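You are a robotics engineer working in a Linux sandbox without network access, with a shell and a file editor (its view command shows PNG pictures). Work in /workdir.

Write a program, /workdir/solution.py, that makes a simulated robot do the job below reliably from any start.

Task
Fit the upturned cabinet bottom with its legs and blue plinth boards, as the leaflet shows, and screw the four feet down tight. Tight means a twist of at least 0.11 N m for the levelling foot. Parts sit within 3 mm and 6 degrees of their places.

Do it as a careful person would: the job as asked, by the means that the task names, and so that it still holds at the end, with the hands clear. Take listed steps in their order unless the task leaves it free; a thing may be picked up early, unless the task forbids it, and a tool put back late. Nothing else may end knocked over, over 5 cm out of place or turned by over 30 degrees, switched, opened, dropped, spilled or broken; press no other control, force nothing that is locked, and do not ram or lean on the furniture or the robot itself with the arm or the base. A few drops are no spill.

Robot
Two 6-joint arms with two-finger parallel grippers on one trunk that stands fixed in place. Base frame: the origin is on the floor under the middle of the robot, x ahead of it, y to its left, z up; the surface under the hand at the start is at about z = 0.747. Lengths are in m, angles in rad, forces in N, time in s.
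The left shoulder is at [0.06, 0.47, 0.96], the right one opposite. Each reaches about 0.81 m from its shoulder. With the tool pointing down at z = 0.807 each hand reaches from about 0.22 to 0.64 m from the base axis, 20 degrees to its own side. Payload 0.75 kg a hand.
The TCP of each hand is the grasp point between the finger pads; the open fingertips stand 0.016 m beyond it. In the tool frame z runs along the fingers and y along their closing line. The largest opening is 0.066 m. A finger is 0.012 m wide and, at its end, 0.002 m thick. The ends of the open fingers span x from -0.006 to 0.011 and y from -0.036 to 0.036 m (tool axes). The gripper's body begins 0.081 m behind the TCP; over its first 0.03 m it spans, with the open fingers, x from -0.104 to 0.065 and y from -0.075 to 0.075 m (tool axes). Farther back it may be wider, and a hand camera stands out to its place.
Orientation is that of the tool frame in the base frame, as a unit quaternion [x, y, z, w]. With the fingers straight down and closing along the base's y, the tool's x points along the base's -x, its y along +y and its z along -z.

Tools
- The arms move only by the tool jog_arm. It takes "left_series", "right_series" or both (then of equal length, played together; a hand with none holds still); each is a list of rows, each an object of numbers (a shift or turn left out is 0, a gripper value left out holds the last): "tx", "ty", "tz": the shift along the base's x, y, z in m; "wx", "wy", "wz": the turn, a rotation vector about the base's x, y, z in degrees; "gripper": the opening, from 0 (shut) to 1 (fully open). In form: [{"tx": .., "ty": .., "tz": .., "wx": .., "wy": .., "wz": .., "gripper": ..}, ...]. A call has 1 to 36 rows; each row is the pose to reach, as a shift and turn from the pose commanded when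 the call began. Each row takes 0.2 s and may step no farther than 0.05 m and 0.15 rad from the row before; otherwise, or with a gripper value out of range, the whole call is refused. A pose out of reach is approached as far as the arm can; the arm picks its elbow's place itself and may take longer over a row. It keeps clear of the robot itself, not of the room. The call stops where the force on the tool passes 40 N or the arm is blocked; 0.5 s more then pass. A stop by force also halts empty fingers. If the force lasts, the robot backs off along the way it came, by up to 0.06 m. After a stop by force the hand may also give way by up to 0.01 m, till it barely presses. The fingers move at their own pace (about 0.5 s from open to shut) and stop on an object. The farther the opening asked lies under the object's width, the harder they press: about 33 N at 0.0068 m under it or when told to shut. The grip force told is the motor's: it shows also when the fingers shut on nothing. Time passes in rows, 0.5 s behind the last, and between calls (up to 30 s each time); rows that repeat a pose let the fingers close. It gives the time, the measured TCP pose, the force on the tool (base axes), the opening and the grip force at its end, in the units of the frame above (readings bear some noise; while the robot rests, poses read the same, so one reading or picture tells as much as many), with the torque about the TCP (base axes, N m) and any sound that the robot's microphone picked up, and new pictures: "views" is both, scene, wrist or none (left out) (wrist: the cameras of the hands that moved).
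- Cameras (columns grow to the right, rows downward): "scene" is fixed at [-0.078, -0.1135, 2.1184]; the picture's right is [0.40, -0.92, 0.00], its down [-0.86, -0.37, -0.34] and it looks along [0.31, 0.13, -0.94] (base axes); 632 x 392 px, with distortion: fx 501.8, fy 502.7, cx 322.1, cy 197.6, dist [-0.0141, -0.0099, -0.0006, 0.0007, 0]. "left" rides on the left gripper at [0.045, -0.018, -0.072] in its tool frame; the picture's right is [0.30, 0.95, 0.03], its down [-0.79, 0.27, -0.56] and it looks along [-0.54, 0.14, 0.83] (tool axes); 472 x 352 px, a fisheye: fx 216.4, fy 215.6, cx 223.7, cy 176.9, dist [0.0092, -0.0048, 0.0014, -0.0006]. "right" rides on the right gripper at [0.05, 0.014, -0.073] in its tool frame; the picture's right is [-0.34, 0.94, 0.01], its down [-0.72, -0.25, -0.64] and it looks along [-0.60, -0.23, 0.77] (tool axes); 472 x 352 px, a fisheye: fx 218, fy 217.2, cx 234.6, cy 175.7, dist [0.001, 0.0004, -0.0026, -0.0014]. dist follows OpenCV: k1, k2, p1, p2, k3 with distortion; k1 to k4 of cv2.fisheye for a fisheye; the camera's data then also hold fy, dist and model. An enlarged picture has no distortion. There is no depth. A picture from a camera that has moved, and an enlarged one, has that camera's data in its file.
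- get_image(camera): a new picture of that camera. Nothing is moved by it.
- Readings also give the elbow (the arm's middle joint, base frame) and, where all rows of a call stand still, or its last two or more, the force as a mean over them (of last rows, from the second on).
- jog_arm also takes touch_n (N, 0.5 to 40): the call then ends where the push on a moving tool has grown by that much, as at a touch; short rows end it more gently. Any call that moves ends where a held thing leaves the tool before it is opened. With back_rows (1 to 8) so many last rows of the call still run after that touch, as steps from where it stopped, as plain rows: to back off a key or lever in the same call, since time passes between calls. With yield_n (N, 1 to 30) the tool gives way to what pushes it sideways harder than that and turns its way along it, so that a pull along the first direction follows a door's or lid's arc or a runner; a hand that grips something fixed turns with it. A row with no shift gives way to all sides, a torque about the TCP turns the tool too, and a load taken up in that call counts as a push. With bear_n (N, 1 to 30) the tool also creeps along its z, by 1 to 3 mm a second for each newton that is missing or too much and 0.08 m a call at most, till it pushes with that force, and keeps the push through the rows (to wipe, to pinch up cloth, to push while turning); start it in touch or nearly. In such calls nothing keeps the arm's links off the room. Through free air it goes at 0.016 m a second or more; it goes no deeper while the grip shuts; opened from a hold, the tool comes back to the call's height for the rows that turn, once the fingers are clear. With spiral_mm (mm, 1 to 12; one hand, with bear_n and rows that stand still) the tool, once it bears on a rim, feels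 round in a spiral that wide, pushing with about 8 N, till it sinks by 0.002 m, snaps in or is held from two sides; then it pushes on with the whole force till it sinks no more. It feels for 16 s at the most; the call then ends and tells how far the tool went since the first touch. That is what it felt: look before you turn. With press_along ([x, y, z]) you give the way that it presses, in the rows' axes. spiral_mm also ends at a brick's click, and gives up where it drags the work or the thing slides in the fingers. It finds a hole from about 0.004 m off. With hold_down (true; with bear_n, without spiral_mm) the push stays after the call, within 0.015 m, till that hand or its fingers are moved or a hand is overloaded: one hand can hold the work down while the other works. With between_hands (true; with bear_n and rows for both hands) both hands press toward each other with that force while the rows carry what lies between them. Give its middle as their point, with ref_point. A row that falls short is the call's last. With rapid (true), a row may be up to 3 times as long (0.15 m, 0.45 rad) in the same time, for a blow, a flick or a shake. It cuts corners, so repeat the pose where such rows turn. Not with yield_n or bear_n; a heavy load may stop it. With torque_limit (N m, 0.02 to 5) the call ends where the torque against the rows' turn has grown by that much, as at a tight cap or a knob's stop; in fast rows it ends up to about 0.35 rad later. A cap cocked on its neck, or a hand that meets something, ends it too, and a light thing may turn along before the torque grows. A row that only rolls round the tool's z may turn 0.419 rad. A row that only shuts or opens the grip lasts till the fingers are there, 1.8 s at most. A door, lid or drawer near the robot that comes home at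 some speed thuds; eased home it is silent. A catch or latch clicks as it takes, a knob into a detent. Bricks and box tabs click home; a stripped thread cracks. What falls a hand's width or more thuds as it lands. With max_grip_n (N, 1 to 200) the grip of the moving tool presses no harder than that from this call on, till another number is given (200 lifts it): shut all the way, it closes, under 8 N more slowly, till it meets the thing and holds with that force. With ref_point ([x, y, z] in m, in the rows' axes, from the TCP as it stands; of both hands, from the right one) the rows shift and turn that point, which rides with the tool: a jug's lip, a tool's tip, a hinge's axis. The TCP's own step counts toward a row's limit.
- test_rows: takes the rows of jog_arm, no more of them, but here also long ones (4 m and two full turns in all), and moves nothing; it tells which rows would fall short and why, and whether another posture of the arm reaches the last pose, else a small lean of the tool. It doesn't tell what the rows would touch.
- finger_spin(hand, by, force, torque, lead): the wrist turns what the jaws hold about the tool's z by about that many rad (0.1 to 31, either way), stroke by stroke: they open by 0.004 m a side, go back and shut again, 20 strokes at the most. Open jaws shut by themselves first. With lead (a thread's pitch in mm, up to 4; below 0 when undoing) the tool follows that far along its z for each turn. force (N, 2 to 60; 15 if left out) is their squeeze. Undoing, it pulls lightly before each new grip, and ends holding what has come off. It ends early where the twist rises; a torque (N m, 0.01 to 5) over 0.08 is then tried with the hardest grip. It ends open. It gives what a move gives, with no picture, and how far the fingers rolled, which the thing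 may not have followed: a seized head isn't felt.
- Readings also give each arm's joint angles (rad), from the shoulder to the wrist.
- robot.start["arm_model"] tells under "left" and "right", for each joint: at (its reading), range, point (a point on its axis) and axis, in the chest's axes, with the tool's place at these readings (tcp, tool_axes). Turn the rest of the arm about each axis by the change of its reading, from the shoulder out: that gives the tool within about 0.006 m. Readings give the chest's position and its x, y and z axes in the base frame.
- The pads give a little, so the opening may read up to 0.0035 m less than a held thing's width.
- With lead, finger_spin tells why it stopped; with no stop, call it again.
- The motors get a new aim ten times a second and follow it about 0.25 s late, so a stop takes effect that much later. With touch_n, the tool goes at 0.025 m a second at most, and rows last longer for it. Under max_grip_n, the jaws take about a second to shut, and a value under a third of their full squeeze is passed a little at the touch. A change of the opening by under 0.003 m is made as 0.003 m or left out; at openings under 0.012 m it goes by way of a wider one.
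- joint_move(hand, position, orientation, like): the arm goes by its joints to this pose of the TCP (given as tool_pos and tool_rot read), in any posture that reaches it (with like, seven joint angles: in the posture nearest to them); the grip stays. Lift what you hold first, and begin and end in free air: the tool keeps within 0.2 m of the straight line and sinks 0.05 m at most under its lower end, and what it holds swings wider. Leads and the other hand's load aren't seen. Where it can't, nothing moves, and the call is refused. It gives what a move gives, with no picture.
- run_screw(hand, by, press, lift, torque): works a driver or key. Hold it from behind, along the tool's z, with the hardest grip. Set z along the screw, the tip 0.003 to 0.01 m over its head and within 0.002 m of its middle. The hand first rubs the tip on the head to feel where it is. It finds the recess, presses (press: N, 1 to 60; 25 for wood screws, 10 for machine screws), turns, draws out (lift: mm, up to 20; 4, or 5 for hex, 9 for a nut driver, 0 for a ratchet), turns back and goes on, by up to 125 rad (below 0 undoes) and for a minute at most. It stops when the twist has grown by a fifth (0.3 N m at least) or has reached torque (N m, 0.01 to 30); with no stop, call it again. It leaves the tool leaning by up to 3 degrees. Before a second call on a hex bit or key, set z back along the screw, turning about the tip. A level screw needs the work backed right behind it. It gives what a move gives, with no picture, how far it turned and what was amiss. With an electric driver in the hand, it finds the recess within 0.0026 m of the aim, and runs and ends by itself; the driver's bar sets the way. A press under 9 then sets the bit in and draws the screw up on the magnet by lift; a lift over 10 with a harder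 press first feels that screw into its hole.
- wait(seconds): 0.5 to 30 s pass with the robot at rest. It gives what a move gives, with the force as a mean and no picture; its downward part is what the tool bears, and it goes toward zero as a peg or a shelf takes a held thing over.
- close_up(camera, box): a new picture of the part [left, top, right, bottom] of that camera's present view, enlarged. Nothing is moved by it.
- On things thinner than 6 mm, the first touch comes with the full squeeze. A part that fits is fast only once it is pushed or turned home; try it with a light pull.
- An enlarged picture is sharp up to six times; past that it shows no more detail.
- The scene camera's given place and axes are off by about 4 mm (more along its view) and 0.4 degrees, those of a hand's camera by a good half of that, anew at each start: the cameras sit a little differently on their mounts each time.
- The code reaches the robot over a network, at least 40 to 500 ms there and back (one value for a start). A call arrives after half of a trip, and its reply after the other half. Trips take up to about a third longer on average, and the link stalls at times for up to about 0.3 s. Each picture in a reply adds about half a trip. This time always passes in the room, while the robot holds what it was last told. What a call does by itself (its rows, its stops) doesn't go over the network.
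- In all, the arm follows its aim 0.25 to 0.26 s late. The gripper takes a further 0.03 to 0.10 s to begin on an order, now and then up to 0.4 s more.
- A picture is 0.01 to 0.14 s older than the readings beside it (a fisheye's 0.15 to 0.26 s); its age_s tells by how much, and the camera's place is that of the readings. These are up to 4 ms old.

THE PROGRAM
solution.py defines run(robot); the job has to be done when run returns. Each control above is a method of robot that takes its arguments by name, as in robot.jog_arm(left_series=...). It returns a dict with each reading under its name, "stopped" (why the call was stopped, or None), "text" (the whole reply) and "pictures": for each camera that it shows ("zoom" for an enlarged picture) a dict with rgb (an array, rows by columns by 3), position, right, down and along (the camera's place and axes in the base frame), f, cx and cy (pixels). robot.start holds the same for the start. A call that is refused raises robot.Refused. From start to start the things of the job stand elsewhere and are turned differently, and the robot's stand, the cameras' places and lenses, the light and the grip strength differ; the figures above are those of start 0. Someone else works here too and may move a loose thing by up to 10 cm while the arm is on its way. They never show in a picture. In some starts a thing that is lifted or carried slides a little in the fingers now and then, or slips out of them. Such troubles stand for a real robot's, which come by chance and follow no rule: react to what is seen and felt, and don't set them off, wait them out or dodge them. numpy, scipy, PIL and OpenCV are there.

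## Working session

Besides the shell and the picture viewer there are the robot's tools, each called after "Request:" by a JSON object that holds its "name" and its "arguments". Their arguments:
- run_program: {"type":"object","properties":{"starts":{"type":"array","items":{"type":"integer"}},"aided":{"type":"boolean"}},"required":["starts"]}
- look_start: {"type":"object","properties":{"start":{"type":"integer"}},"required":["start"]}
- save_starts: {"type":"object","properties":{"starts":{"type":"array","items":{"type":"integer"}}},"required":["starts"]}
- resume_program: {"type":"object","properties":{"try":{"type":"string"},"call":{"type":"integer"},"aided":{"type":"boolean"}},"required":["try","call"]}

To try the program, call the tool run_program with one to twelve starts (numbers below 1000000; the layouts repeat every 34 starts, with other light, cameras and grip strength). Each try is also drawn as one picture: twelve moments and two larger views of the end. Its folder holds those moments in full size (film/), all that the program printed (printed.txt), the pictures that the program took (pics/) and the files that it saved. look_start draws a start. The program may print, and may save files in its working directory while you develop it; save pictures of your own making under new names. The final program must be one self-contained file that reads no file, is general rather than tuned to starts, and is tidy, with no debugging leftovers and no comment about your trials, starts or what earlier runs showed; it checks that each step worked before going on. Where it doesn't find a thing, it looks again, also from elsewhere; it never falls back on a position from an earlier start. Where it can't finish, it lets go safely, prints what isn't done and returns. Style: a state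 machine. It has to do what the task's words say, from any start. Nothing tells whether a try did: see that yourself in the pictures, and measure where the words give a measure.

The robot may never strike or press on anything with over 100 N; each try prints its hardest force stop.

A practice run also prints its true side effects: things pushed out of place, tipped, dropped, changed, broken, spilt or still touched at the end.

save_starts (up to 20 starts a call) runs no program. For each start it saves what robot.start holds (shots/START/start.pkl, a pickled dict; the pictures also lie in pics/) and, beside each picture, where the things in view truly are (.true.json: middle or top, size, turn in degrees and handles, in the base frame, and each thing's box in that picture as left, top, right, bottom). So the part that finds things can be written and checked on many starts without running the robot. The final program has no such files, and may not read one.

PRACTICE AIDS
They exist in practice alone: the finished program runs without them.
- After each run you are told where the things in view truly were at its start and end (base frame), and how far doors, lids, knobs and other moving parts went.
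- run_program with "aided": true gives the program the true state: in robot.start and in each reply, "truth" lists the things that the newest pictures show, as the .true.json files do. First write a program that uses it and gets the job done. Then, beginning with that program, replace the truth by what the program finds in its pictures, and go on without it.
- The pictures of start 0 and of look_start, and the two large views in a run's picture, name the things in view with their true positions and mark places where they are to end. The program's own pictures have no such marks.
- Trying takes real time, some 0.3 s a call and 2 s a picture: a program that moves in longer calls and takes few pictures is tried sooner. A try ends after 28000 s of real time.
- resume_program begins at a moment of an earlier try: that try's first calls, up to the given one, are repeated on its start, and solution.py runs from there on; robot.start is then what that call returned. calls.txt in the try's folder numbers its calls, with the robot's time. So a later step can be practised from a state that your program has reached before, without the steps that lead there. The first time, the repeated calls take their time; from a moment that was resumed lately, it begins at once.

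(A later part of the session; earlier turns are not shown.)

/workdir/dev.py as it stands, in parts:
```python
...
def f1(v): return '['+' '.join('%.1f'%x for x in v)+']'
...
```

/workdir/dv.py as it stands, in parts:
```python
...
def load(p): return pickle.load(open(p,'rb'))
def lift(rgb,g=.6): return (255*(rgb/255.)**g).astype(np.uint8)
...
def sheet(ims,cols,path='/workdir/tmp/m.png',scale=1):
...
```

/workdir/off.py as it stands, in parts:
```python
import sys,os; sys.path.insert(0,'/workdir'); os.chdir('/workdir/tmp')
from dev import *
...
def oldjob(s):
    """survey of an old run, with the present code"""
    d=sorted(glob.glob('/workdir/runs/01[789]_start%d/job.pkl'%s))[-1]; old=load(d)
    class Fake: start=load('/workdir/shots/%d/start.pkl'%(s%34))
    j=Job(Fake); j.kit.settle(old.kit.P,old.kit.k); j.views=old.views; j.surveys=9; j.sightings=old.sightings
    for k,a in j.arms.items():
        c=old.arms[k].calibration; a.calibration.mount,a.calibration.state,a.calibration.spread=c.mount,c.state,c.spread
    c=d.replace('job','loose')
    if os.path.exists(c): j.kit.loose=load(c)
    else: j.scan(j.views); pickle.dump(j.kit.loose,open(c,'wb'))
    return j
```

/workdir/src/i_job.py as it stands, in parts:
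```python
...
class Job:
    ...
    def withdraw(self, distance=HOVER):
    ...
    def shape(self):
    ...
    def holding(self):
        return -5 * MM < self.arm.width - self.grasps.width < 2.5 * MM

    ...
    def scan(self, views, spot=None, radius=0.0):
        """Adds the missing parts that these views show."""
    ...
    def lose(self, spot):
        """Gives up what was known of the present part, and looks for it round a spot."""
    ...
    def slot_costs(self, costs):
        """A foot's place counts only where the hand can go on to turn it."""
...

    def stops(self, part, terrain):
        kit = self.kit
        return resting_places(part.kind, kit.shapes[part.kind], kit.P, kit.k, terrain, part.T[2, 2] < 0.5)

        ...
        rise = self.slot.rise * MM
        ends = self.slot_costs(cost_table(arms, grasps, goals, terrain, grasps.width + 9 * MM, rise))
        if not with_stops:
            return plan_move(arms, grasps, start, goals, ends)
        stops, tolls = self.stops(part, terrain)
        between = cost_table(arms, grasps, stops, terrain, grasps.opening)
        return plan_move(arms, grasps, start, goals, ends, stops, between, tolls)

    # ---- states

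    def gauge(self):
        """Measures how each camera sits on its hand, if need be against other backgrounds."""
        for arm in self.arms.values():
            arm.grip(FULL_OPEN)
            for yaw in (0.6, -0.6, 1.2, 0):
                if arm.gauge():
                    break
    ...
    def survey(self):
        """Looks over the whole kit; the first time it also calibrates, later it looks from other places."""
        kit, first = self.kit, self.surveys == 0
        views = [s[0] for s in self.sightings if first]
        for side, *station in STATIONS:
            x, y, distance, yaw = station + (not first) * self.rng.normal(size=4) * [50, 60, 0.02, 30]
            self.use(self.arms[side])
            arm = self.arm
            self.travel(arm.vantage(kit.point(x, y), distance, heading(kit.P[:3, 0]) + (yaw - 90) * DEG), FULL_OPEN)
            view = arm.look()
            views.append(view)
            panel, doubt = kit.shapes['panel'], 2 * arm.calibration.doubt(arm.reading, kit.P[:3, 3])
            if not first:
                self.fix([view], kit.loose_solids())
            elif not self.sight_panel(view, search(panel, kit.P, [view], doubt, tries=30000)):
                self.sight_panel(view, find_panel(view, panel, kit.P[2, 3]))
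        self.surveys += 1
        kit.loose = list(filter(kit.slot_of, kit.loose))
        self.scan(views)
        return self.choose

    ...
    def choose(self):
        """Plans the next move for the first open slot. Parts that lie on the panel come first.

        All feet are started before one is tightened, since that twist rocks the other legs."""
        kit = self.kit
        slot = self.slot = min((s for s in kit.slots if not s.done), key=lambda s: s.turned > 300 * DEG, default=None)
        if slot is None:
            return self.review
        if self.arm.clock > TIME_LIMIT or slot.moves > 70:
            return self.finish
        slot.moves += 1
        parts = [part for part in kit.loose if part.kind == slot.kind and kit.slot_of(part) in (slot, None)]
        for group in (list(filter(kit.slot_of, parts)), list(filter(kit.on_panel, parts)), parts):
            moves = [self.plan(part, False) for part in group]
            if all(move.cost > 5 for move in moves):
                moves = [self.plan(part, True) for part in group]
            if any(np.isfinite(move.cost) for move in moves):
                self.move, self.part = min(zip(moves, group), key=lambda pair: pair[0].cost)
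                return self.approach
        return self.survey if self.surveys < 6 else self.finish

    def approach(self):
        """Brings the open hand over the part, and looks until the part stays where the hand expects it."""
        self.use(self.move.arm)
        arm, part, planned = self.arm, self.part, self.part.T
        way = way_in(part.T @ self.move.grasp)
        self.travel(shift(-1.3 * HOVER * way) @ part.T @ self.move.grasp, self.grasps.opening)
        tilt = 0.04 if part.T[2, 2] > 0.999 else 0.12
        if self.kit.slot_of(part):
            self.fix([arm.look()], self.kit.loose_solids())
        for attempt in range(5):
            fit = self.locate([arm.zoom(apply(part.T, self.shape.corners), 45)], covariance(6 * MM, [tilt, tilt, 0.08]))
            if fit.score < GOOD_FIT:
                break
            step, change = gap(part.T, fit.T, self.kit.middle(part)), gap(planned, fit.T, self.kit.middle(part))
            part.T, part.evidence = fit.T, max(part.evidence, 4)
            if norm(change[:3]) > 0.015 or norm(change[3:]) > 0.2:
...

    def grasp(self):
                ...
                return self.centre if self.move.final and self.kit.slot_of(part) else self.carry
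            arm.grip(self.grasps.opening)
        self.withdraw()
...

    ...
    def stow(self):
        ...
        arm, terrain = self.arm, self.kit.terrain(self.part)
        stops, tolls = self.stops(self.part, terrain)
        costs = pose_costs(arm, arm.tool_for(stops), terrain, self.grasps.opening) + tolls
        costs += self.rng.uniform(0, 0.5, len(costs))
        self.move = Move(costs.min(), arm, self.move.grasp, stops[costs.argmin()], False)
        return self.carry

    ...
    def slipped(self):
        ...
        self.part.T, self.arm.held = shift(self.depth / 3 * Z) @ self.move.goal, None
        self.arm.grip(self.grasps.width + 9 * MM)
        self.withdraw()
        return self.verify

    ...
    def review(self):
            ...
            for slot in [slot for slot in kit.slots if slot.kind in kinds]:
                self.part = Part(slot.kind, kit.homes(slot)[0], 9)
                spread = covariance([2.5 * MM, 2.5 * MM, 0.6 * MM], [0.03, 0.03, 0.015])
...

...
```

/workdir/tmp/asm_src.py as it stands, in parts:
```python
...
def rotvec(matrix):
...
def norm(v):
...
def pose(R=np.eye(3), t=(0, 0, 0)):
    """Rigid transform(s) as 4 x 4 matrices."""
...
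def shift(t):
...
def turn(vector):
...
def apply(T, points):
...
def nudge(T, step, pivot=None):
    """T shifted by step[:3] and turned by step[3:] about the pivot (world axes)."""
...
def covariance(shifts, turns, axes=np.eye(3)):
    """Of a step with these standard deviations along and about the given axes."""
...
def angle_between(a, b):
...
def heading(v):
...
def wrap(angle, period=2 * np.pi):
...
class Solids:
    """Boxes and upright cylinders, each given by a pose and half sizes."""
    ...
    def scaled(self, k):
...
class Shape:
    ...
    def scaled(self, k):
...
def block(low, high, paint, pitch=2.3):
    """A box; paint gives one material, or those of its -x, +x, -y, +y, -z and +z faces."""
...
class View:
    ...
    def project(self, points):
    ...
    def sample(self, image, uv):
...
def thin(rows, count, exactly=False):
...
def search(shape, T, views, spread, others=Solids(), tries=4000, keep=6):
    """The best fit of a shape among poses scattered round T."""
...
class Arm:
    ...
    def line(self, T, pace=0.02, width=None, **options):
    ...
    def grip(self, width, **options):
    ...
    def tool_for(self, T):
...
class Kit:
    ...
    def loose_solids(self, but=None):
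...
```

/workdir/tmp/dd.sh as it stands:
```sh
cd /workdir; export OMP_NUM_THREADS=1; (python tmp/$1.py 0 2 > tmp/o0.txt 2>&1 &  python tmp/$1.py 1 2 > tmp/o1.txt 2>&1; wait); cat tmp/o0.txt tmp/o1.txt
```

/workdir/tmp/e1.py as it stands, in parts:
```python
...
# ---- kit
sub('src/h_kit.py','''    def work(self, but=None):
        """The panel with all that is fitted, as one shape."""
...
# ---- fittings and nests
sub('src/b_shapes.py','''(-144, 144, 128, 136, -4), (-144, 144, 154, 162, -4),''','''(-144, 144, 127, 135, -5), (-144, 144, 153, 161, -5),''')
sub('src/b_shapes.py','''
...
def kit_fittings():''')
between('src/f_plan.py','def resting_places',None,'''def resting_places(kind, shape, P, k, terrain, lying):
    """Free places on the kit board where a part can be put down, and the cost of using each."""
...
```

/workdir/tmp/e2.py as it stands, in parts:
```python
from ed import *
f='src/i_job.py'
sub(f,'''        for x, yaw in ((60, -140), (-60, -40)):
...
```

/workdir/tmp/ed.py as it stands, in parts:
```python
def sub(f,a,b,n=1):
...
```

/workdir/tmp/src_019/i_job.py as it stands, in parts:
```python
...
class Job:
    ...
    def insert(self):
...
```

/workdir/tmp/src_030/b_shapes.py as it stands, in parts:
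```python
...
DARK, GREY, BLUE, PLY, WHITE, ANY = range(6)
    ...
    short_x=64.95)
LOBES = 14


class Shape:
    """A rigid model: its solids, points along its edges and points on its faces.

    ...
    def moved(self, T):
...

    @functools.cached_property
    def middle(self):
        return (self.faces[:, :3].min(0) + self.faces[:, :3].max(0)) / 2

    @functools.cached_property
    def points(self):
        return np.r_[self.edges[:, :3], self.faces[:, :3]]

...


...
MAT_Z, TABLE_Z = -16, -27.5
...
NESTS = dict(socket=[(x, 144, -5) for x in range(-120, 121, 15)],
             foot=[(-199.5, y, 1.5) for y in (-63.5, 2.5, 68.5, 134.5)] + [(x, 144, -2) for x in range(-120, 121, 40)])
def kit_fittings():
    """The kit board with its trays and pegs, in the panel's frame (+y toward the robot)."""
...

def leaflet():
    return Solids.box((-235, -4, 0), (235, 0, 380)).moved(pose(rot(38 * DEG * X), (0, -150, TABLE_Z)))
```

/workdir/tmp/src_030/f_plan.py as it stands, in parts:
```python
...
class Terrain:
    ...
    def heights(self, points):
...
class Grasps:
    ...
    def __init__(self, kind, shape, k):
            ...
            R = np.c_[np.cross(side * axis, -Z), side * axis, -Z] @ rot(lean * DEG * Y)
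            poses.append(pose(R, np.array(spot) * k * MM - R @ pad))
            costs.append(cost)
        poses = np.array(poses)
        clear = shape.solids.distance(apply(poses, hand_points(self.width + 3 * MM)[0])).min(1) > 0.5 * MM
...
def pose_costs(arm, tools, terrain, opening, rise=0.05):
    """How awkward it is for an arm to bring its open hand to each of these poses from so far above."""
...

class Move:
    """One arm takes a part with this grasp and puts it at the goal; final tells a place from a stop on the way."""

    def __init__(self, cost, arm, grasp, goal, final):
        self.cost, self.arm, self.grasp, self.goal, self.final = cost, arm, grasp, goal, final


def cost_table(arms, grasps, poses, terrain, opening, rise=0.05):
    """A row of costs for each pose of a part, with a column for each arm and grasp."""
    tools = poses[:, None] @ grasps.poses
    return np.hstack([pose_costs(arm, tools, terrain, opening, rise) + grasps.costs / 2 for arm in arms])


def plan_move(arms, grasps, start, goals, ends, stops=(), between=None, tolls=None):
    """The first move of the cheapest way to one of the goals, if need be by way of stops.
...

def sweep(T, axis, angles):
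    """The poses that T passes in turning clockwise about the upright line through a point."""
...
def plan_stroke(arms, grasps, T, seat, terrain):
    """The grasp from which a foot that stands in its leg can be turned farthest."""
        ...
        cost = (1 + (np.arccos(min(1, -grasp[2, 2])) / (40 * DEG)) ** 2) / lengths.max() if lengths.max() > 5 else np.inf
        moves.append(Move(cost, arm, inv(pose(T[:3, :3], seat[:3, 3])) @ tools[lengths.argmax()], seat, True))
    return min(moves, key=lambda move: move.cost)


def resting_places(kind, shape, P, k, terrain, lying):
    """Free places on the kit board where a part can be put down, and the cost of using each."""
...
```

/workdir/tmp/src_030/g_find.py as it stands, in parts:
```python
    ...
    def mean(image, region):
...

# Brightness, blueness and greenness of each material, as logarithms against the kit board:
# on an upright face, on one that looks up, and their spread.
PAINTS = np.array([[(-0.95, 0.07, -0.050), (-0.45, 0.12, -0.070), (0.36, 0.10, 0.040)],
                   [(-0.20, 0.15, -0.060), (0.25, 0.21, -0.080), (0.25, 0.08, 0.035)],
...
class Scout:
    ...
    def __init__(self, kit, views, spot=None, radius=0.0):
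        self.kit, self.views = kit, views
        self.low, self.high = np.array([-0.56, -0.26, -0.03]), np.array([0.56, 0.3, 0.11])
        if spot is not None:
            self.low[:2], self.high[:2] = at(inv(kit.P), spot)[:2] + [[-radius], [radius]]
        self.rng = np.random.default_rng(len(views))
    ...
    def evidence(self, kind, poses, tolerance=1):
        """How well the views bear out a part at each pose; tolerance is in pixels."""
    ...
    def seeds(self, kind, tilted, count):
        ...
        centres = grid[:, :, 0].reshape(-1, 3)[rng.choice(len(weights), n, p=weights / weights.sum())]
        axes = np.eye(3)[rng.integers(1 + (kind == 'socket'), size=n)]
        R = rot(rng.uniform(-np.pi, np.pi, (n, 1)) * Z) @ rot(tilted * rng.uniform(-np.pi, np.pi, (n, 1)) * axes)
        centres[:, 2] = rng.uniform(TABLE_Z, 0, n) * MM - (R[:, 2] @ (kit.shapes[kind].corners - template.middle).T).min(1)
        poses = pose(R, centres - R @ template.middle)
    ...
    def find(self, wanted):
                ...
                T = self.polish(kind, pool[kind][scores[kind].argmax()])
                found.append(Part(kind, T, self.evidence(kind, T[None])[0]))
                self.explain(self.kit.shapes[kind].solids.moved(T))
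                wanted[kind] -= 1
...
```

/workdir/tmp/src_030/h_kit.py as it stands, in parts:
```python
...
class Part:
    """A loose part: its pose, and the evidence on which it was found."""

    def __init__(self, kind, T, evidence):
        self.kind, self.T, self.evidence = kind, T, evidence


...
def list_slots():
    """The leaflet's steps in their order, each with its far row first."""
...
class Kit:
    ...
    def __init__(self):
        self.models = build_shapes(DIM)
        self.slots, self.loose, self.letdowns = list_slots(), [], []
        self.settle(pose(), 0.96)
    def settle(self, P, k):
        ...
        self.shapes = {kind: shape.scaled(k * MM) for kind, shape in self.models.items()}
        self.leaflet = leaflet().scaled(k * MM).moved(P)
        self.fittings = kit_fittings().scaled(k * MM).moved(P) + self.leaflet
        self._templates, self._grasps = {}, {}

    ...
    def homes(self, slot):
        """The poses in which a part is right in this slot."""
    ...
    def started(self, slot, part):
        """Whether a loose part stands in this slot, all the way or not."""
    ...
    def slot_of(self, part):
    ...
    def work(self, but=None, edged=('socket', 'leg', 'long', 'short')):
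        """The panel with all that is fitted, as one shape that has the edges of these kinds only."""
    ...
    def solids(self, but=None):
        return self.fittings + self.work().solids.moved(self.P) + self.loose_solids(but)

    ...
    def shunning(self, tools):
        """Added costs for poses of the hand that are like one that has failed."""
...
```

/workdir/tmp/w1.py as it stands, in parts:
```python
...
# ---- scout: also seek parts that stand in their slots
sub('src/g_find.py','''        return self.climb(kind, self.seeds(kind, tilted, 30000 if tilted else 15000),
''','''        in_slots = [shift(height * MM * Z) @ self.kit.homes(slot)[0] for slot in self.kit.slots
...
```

```bash
cd /workdir && cat > tmp/q9.py <<'E'
import sys; sys.path.insert(0,'/workdir')
from off import *
ims=[]
for s in (14,31,49,2):
    j=oldjob(s); kit=j.kit; L=kit.P@pose(rot(38*DEG*X),np.array((0,-150,TABLE_Z))*kit.k*MM); print(s,kit.k)
    for v in (j.views[-3],j.views[-2],j.views[2]):
        x,z=np.meshgrid(np.arange(320,-320,-1.5),np.arange(240,-60,-1.5))
        p=apply(L,np.stack([x,0*x,z],-1).reshape(-1,3)*kit.k*MM).reshape(x.shape+(3,))
        im=lift(v.sample(v.rgb,v.project(p)),1).copy()
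        for gx in range(-300,301,50): cv2.putText(im,str(gx),(int((320-gx)/1.5)-10,196),0,0.3,(255,0,0)); cv2.line(im,(int((320-gx)/1.5),158),(int((320-gx)/1.5),162),(255,0,0))
        for gx in (-235,235): cv2.line(im,(int((320-gx)/1.5),0),(int((320-gx)/1.5),160),(255,0,0))
        ims.append(im)
sheet(ims,3)
E
python tmp/q9.py
```

```text
14 0.9938389953658989
31 0.9488374943564436
49 0.9489146001124434
2 0.9622250157292348
```

View /workdir/tmp/m.png

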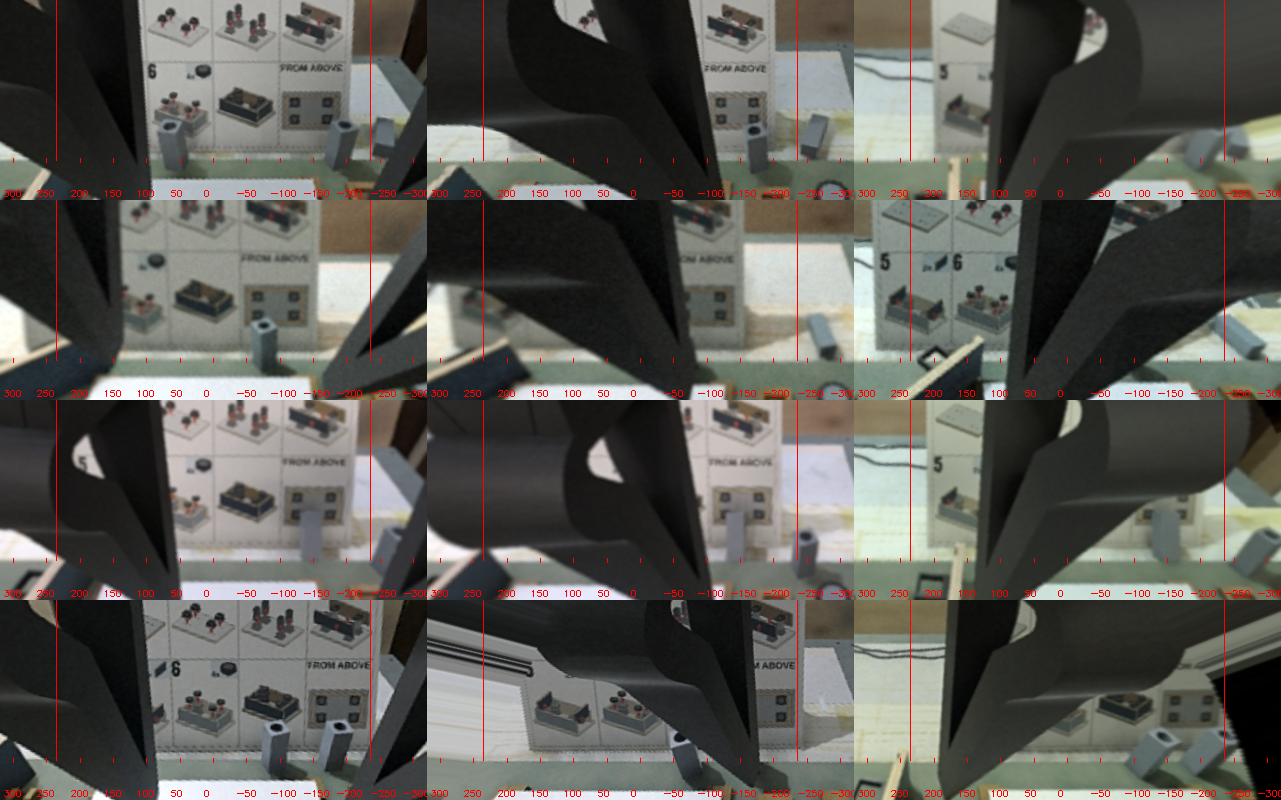

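```bash
cd /workdir && cat > tmp/q10.py <<'E'
import sys; sys.path.insert(0,'/workdir')
from off import *
cv2.setNumThreads(1)
for s in (0,1,2,13,14,21,22,24,29,31,49,51,54,64)[int(sys.argv[1])::2]:
    j=oldjob(s); kit=j.kit; L=kit.P@pose(rot(38*DEG*X),np.array((0,-155,TABLE_Z))*kit.k*MM); out=[]
    for w in (190,195,200,205,210,215,220):
        sh=block((-w,-1,0),(w,0,290),ANY,6); sh.edges=sh.edges[(sh.edges[:,1]>-.01)&(sh.edges[:,2]<250)]; sh=sh.scaled(MM)
        f=search(sh,L,j.views,covariance([40*MM,12*MM,3*MM],[0.03,0.005,0.03],kit.P[:3,:3]),kit.loose_solids(),tries=10000)
        out.append((f.score,w,f))
    sc,w,f=max(out,key=lambda x:x[0]); T=inv(kit.P)@f.T
    print(s,'k %.3f'%kit.k,w,' '.join('%.2f'%o[0] for o in out),f1(T[:3,3]/kit.k/MM),f1(rotvec(T[:3,:3])/DEG),flush=True)
E
bash tmp/dd.sh q10
```

```text
0 k 0.996 200 0.50 0.53 0.56 0.53 0.50 0.45 0.45 [-3.5 -146.8 -25.0] [39.1 0.2 0.5]
2 k 0.962 205 0.48 0.52 0.54 0.55 0.51 0.50 0.49 [-36.1 -165.7 -26.7] [37.7 0.2 0.6]
14 k 0.994 200 0.38 0.41 0.43 0.40 0.34 0.36 0.39 [-1.3 -149.9 -26.5] [38.3 0.2 0.6]
22 k 0.942 210 0.52 0.52 0.51 0.55 0.58 0.55 0.53 [-1.9 -142.8 -20.2] [40.1 0.1 0.2]
29 k 0.970 190 0.41 0.38 0.41 0.40 0.37 0.36 0.38 [-32.3 -148.3 -25.9] [38.5 0.1 -0.0]
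49 k 0.949 200 0.47 0.47 0.53 0.50 0.49 0.49 0.47 [-0.1 -143.5 -21.8] [39.4 0.0 0.0]
54 k 0.955 215 0.52 0.52 0.55 0.58 0.57 0.63 0.60 [-5.1 -171.7 -27.0] [38.0 0.0 0.2]
1 k 0.995 215 0.48 0.46 0.49 0.53 0.52 0.54 0.46 [-6.8 -149.1 -26.8] [38.5 0.0 0.1]
13 k 0.955 210 0.45 0.47 0.50 0.54 0.54 0.49 0.51 [-4.8 -143.6 -22.0] [39.6 0.2 0.4]
21 k 0.928 205 0.47 0.49 0.47 0.52 0.46 0.47 0.47 [-19.9 -144.8 -23.7] [38.8 0.2 0.4]
24 k 0.929 205 0.45 0.46 0.49 0.51 0.47 0.48 0.47 [-16.1 -151.1 -25.5] [38.4 -0.1 -0.4]
31 k 0.949 215 0.52 0.52 0.51 0.52 0.55 0.59 0.53 [67.4 -169.0 -27.4] [37.6 -0.1 -0.3]
51 k 0.931 200 0.52 0.53 0.56 0.53 0.54 0.54 0.55 [29.6 -143.8 -20.0] [39.9 0.0 -0.1]
64 k 0.936 205 0.43 0.46 0.48 0.57 0.57 0.51 0.52 [0.9 -173.4 -25.3] [38.0 0.1 0.4]
```

```bash
cd /workdir && cat > tmp/e3.py <<'E'
from ed import *
# leaflet
between('src/b_shapes.py','''

def leaflet():''',None,'')
sub('src/g_find.py','''

# Brightness, blueness''','''

def find_leaflet(kit, views):
    """The leaflet that leans behind the kit, with a margin round it."""
    def fit(half):
        sheet = block((-half, -1, 0), (half, 0, 290), ANY, 6)
        sheet.edges = sheet.edges[(sheet.edges[:, 1] > -0.5) & (sheet.edges[:, 2] < 250)]
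        return search(sheet.scaled(MM), guess, views, spread, tries=8000, keep=4), half + 4
    guess = kit.P @ pose(rot(38 * DEG * X), np.array([0, -155, TABLE_Z]) * kit.k * MM)
    spread = covariance([40 * MM, 12 * MM, MM], [0.015, 0.003, 0.01], kit.P[:3, :3])
    best, half = max(map(fit, (200, 207, 214)), key=lambda pair: pair[0].score)
    return Solids.box((-half, -4, 0), (half, 0, 380)).scaled(MM).moved(best.T)


# Brightness, blueness''')
sub('src/h_kit.py','''        self.leaflet = leaflet().scaled(k * MM).moved(P)
        self.fittings = kit_fittings().scaled(k * MM).moved(P) + self.leaflet
''','''        self.fittings = kit_fittings().scaled(k * MM).moved(P)
''')
sub('src/h_kit.py','self.slots, self.loose, self.letdowns = list_slots(), [], []','self.slots, self.loose, self.letdowns, self.leaflet = list_slots(), [], [], Solids()')
sub('src/h_kit.py','return self.fittings + self.work()','return self.fittings + self.leaflet + self.work()')
sub('src/h_kit.py','''    """A loose part: its pose, and the evidence on which it was found."""
''','''    """A loose part: its pose, the evidence on which it was found, and whether that was from near by."""
''')
sub('src/h_kit.py','''    def __init__(self, kind, T, evidence):
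        self.kind, self.T, self.evidence = kind, T, evidence
''','''    def __init__(self, kind, T, evidence, inspected):
        self.kind, self.T, self.evidence, self.inspected = kind, T, evidence, inspected
''')
f='src/i_job.py'
sub(f,'kit.homes(slot)[0], 9)','kit.homes(slot)[0], 9, True)')
sub(f,'''        self.surveys += 1
''','''        if first:
            kit.leaflet = find_leaflet(kit, views)
        self.surveys += 1
''')
# attitudes
sub('src/b_shapes.py','''LOBES = 14
''','''LOBES = 14

# The turns about its x axis, in degrees, with which a part lies on level ground when it doesn't stand.
LYING = dict(socket=(-98, -30, 30, 98, 180), leg=(90, 180), foot=(45, 90, 180), long=(-44, 90), short=(90,))
''')
sub('src/b_shapes.py','''    @functools.cached_property
    def points(self):''','''    @functools.cached_property
    def flip(self):
        """The turn that swaps top and bottom."""
        return nudge(pose(), np.r_[0, 0, 0, np.pi * X], self.middle)

    @functools.cached_property
    def points(self):''')
g='src/g_find.py'
sub(g,'''        axes = np.eye(3)[rng.integers(1 + (kind == 'socket'), size=n)]
        R = rot(rng.uniform(-np.pi, np.pi, (n, 1)) * Z) @ rot(tilted * rng.uniform(-np.pi, np.pi, (n, 1)) * axes)
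''','''        tilts = rng.uniform(-np.pi, np.pi, (n, 1)) * np.eye(3)[rng.integers(1 + (kind == 'socket'), size=n)]
        tilts[::2] = np.outer(rng.choice(LYING[kind], n // 2) * DEG, X)
        R = rot(rng.uniform(-np.pi, np.pi, (n, 1)) * Z) @ rot(tilted * tilts)
''')
sub(g,'''                found.append(Part(kind, T, self.evidence(kind, T[None])[0]))
''','''                if kind == 'short' and T[2, 2] < 0:
                    T = T @ self.kit.shapes[kind].flip
                found.append(Part(kind, T, self.evidence(kind, T[None])[0], self.close))
''')
sub(g,'self.kit, self.views = kit, views','self.kit, self.views, self.close = kit, views, spot is not None')
sub(g,'''        if spot is not None:
''','''        if self.close:
''')
p='src/f_plan.py'
sub(p,'''            poses.append(pose(R, np.array(spot) * k * MM - R @ pad))
            costs.append(cost)
''','''            for shallow in range(1 + (abs(lean) > dict(socket=50, leg=25, foot=115).get(kind, 180))):
                poses.append(pose(R, np.array(spot) * k * MM - R @ (pad + shallow * 4.5 * MM * Z)))
                costs.append(cost + shallow)
''')
between(p,'class Move:','def cost_table','''class Move:
    """One arm takes a part with this grasp and puts it at the goal; final tells a place from a stop on the way.

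    A grasp with a skew doesn't meet the part's faces squarely, so the part may turn in it."""

    def __init__(self, cost, arm, grasp, opening, goal, final, skew=0.0):
        self.cost, self.arm, self.grasp, self.opening = cost, arm, grasp, opening
        self.goal, self.final, self.skew = goal, final, skew


''')
between(p,'def plan_move','def sweep','''def onward_costs(ends, between, tolls):
    """For each stop, arm and grasp: the cost of getting a part to a goal once it is put down so.

    ends and between are the cost tables of the goals and of the stops."""
    remaining = np.full(len(between), np.inf)
    for _ in range(4):
        by_grasp = np.r_[ends, between + remaining[:, None]].min(0)
        remaining = (between + by_grasp).min(1) + tolls
    return between + remaining[:, None]


''')
sub(p,'tools[lengths.argmax()], seat, True))','tools[lengths.argmax()],\n                          grasps.opening, seat, True))')
between(p,'def resting_places',None,'''def resting_places(kind, shape, P, k, terrain, tilt):
    """Free places where a part can be put down with this tilt, and the cost of using each."""
    def spread_out(places, turns=12):
        spins = turn(np.outer(np.arange(turns) * 2 * np.pi / turns, Z))
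        return (P @ shift(np.array(places) * k * MM)[:, None] @ spins).reshape(-1, 4, 4)
    places = list(itertools.product(range(-360, 361, 16), (-116, -60, -20, 0, 20, 60, 110, 145, 176), (0, MAT_Z)))
    grounds = spread_out(places + TRAY_LANDS * (kind == 'foot' and tilt > 0))
    R, points = rot(tilt * DEG * X), thin(shape.points, 120)
    turned = shape.points @ R.T
    low = turned[:, 2].min()
    sole = thin(shape.points[turned[:, 2] < low + 2.5 * MM], 16)
    poses = grounds @ pose(R, -(turned.min(0) + turned.max(0)) / 2 * [1, 1, 0] - low * Z)
    ground, body = grounds[:, 2, 3:], apply(poses, points)
    free = (terrain.heights(body)[..., 4] < np.maximum(body[..., 2] - 4 * MM, ground + MM)).all(1)
    borne = (terrain.heights(apply(poses, 1.3 * sole - 0.3 * sole.mean(0)))[..., 0] > ground - MM).all(1)
    poses = poses[free & borne]
    costs = np.full(len(poses), 4.0 if tilt else 3.0 + 3 * (kind in NESTS))
    if kind in NESTS and not tilt:
        nests = spread_out(NESTS[kind], 2 if kind == 'socket' else 8)
        nests = nests[(terrain.heights(apply(nests, points))[..., 4] < nests[:, 2, 3:] + 3 * MM).all(1)]
        poses, costs = np.r_[poses, nests], np.r_[costs, np.full(len(nests), 3.0)]
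    order = np.argsort(norm(poses[:, :2, 3] - [0.33, 0]) + np.random.default_rng(0).uniform(0, 0.25, len(poses)) + 0.05 * costs)
    return poses[order[:160]], costs[order[:160]]
''')
between(f,'    def stops(self, part','    # ---- states','''    def stops(self, part, terrain, lying):
        kit = self.kit
        tilts = (0,) + LYING[part.kind] * (lying and part.kind in ('socket', 'leg', 'foot'))
        places = [resting_places(part.kind, kit.shapes[part.kind], kit.P, kit.k, terrain, tilt) for tilt in tilts]
        stops, tolls = map(np.concatenate, zip(*places))
        if part.kind in ('leg', 'foot'):
            roll = heading(part.T[2]) - np.pi / 2
            stops = stops @ turn((wrap(roll, np.pi / (12 if part.kind == 'foot' else 2)) - roll) * Z)
        return stops, tolls

    def first_move(self, part, terrain, poses, onward, goals, margin=16 * MM, skew=0.0):
        """The cheapest move to one of these poses, of which the first so many are goals."""
        kit, arms, grasps = self.kit, list(self.arms.values()), self.kit.grasps(part.kind)
        opening, squared = min(grasps.width + margin, FULL_OPEN), nudge(part.T, np.r_[0, 0, 0, skew * Z], kit.middle(part))
        costs = onward + cost_table(arms, grasps, squared[None], terrain, opening) + np.tile(kit.shunning(squared @ grasps.poses), 2)
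        costs += max(0, 4 - part.evidence) - (part is self.part) + 2 * (opening < grasps.opening)
        if skew:
            costs += 2 + abs(skew) * (3 + 15 * angle_between(poses[:, 2:3, :3], part.T[2, :3]))
            costs[:goals] = np.inf
        i, arm, j = np.unravel_index(costs.argmin(), (len(poses), len(arms), len(grasps.poses)))
        twist = inv(part.T) @ squared
        return Move(costs.min(), arms[arm], twist @ grasps.poses[j], opening, poses[i] @ inv(twist), i < goals, skew)

    def plan(self, part, effort):
        """The first move of the cheapest way to the slot: at effort 0 straight there, at 1 also by way of
        places where the part stands, at 2 also by those where it lies, and with cramped or skew grasps."""
        kit, arms = self.kit, list(self.arms.values())
        grasps, terrain, goals = kit.grasps(part.kind), kit.terrain(part), kit.homes(self.slot)
        if kit.started(self.slot, part):
            goals = goals[[norm(gap(goals, part.T)[:, 3:]).argmin()]]
            if part.kind == 'foot':
                return plan_stroke(arms, grasps, part.T, goals[0], terrain)
        poses = goals
        onward = 1.5 * self.slot_costs(cost_table(arms, grasps, goals, terrain, grasps.width + 9 * MM, self.slot.rise * MM))
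        if effort:
            stops, tolls = self.stops(part, terrain, effort > 1)
            between = cost_table(arms, grasps, stops, terrain, grasps.opening)
            poses, onward = np.r_[goals, stops], np.r_[onward, onward_costs(onward, between, tolls)]
        manners = [(16, 0)] + [(9, 0), (20, -15), (20, 15), (24, -30), (24, 30), (24, 45)] * (effort > 1)
        return min((self.first_move(part, terrain, poses, onward, len(goals), margin * MM, skew * DEG)
                    for margin, skew in manners), key=lambda move: move.cost)

''')
between(f,'            moves = [self.plan(part, False)','    def approach','''            for effort, enough in enumerate((5, 14, np.inf)):
                moves = [self.plan(part, effort) for part in group]
                if any(move.cost < enough for move in moves):
                    self.move, self.part = min(zip(moves, group), key=lambda pair: pair[0].cost)
                    return self.approach
        for self.part in parts:
            if not self.part.inspected and not kit.slot_of(self.part):
                return self.lose(kit.middle(self.part))
        return self.survey if self.surveys < 8 else self.finish

''')
sub(f,'@ part.T @ self.move.grasp, self.grasps.opening)','@ part.T @ self.move.grasp, self.move.opening)')
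sub(f,'arm.grip(self.grasps.opening)','arm.grip(self.move.opening)')
sub(f,'self.arm.width - self.grasps.width < 2.5 * MM','self.arm.width - self.grasps.width < (15 if self.move.skew else 2.5) * MM')
sub(f,'''        stops, tolls = self.stops(self.part, terrain)
        costs = pose_costs(arm, arm.tool_for(stops), terrain, self.grasps.opening) + tolls
        costs += self.rng.uniform(0, 0.5, len(costs))
        self.move = Move(costs.min(), arm, self.move.grasp, stops[costs.argmin()], False)
''','''        stops, tolls = self.stops(self.part, terrain, True)
        costs = pose_costs(arm, arm.tool_for(stops), terrain, self.move.opening) + tolls + 6 * (stops[:, 2, 2] < 0.99)
        costs += self.rng.uniform(0, 0.5, len(costs)) + 3 * (norm(stops[:, :3, 3] - self.move.goal[:3, 3]) < 0.02)
        self.move.goal, self.move.final = stops[costs.argmin()], False
''')
sub(f,'''        arm.grip(self.grasps.width + 9 * MM)
        self.withdraw()
        return self.verify if self.move.final''','''        arm.grip(max(arm.width, self.grasps.width) + 9 * MM)
        self.withdraw()
        if self.move.skew:
            return self.lose(self.kit.middle(self.part))
        return self.verify if self.move.final''')
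E
cd tmp && python e3.py && cd .. && python tmp/lint.py | grep -v unused; python - <<'E'
s=open('/workdir/off.py').read()
s=s.replace("""    c=d.replace('job','loose')
    if os.path.exists(c): j.kit.loose=load(c)
    else: j.scan(j.views); pickle.dump(j.kit.loose,open(c,'wb'))
""","""    c=d.replace('job','loose2')
    if os.path.exists(c) and not os.environ.get('FRESH'): j.kit.loose,j.kit.leaflet=load(c)
    else: j.kit.leaflet=find_leaflet(j.kit,j.views); j.scan(j.views); pickle.dump((j.kit.loose,j.kit.leaflet),open(c,'wb'))
    for p in j.kit.loose: p.inspected=True
""")
open('/workdir/off.py','w').write(s)
E
bash tmp/dd.sh pl2 | sort -n | cut -c1-420
```

```text
undefined x in top
undefined y in top
undefined TRAY_LANDS in resting_places
unknown attrs set()
never used {'pixel_size', 'align'} lines 2148 longest 133
                                  ^^^^^^^^^^
                                  ^^^^^^^^^^
                   ~~~~~~~~~~^^^^^^^^^^^^^^^^^^^^^^^^^^^
                   ~~~~~~~~~~^^^^^^^^^^^^^^^^^^^^^^^^^^^
              ~~~~~~~~~~~~~~^^^^^^^^^^^^^^^^^^^^^^^^^^^^^^^^^^^^^^^^^^^^^^^^^^^^^^^^^^^^^^^
              ~~~~~~~~~~~~~~^^^^^^^^^^^^^^^^^^^^^^^^^^^^^^^^^^^^^^^^^^^^^^^^^^^^^^^^^^^^^^^
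             ~~~~~~~~~^^^^^^^^^^^^^^
             ~~~~~~~~~^^^^^^^^^^^^^^
    grounds = spread_out(places + TRAY_LANDS * (kind == 'foot' and tilt > 0))
    grounds = spread_out(places + TRAY_LANDS * (kind == 'foot' and tilt > 0))
    moves = [self.plan(part, effort) for part in group]
    moves = [self.plan(part, effort) for part in group]
    places = [resting_places(part.kind, kit.shapes[part.kind], kit.P, kit.k, terrain, tilt) for tilt in tilts]
    places = [resting_places(part.kind, kit.shapes[part.kind], kit.P, kit.k, terrain, tilt) for tilt in tilts]
    st=j.choose()
    st=j.choose()
    stops, tolls = self.stops(part, terrain, effort > 1)
    stops, tolls = self.stops(part, terrain, effort > 1)
  File "/workdir/tmp/asm_src.py", line 1186, in resting_places
  File "/workdir/tmp/asm_src.py", line 1186, in resting_places
  File "/workdir/tmp/asm_src.py", line 1805, in stops
  File "/workdir/tmp/asm_src.py", line 1805, in stops
  File "/workdir/tmp/asm_src.py", line 1837, in plan
  File "/workdir/tmp/asm_src.py", line 1837, in plan
  File "/workdir/tmp/asm_src.py", line 1916, in choose
  File "/workdir/tmp/asm_src.py", line 1916, in choose
  File "/workdir/tmp/pl2.py", line 9, in <module>
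  File "/workdir/tmp/pl2.py", line 9, in <module>
NameError: name 'TRAY_LANDS' is not defined
NameError: name 'TRAY_LANDS' is not defined
Traceback (most recent call last):
Traceback (most recent call last):
```

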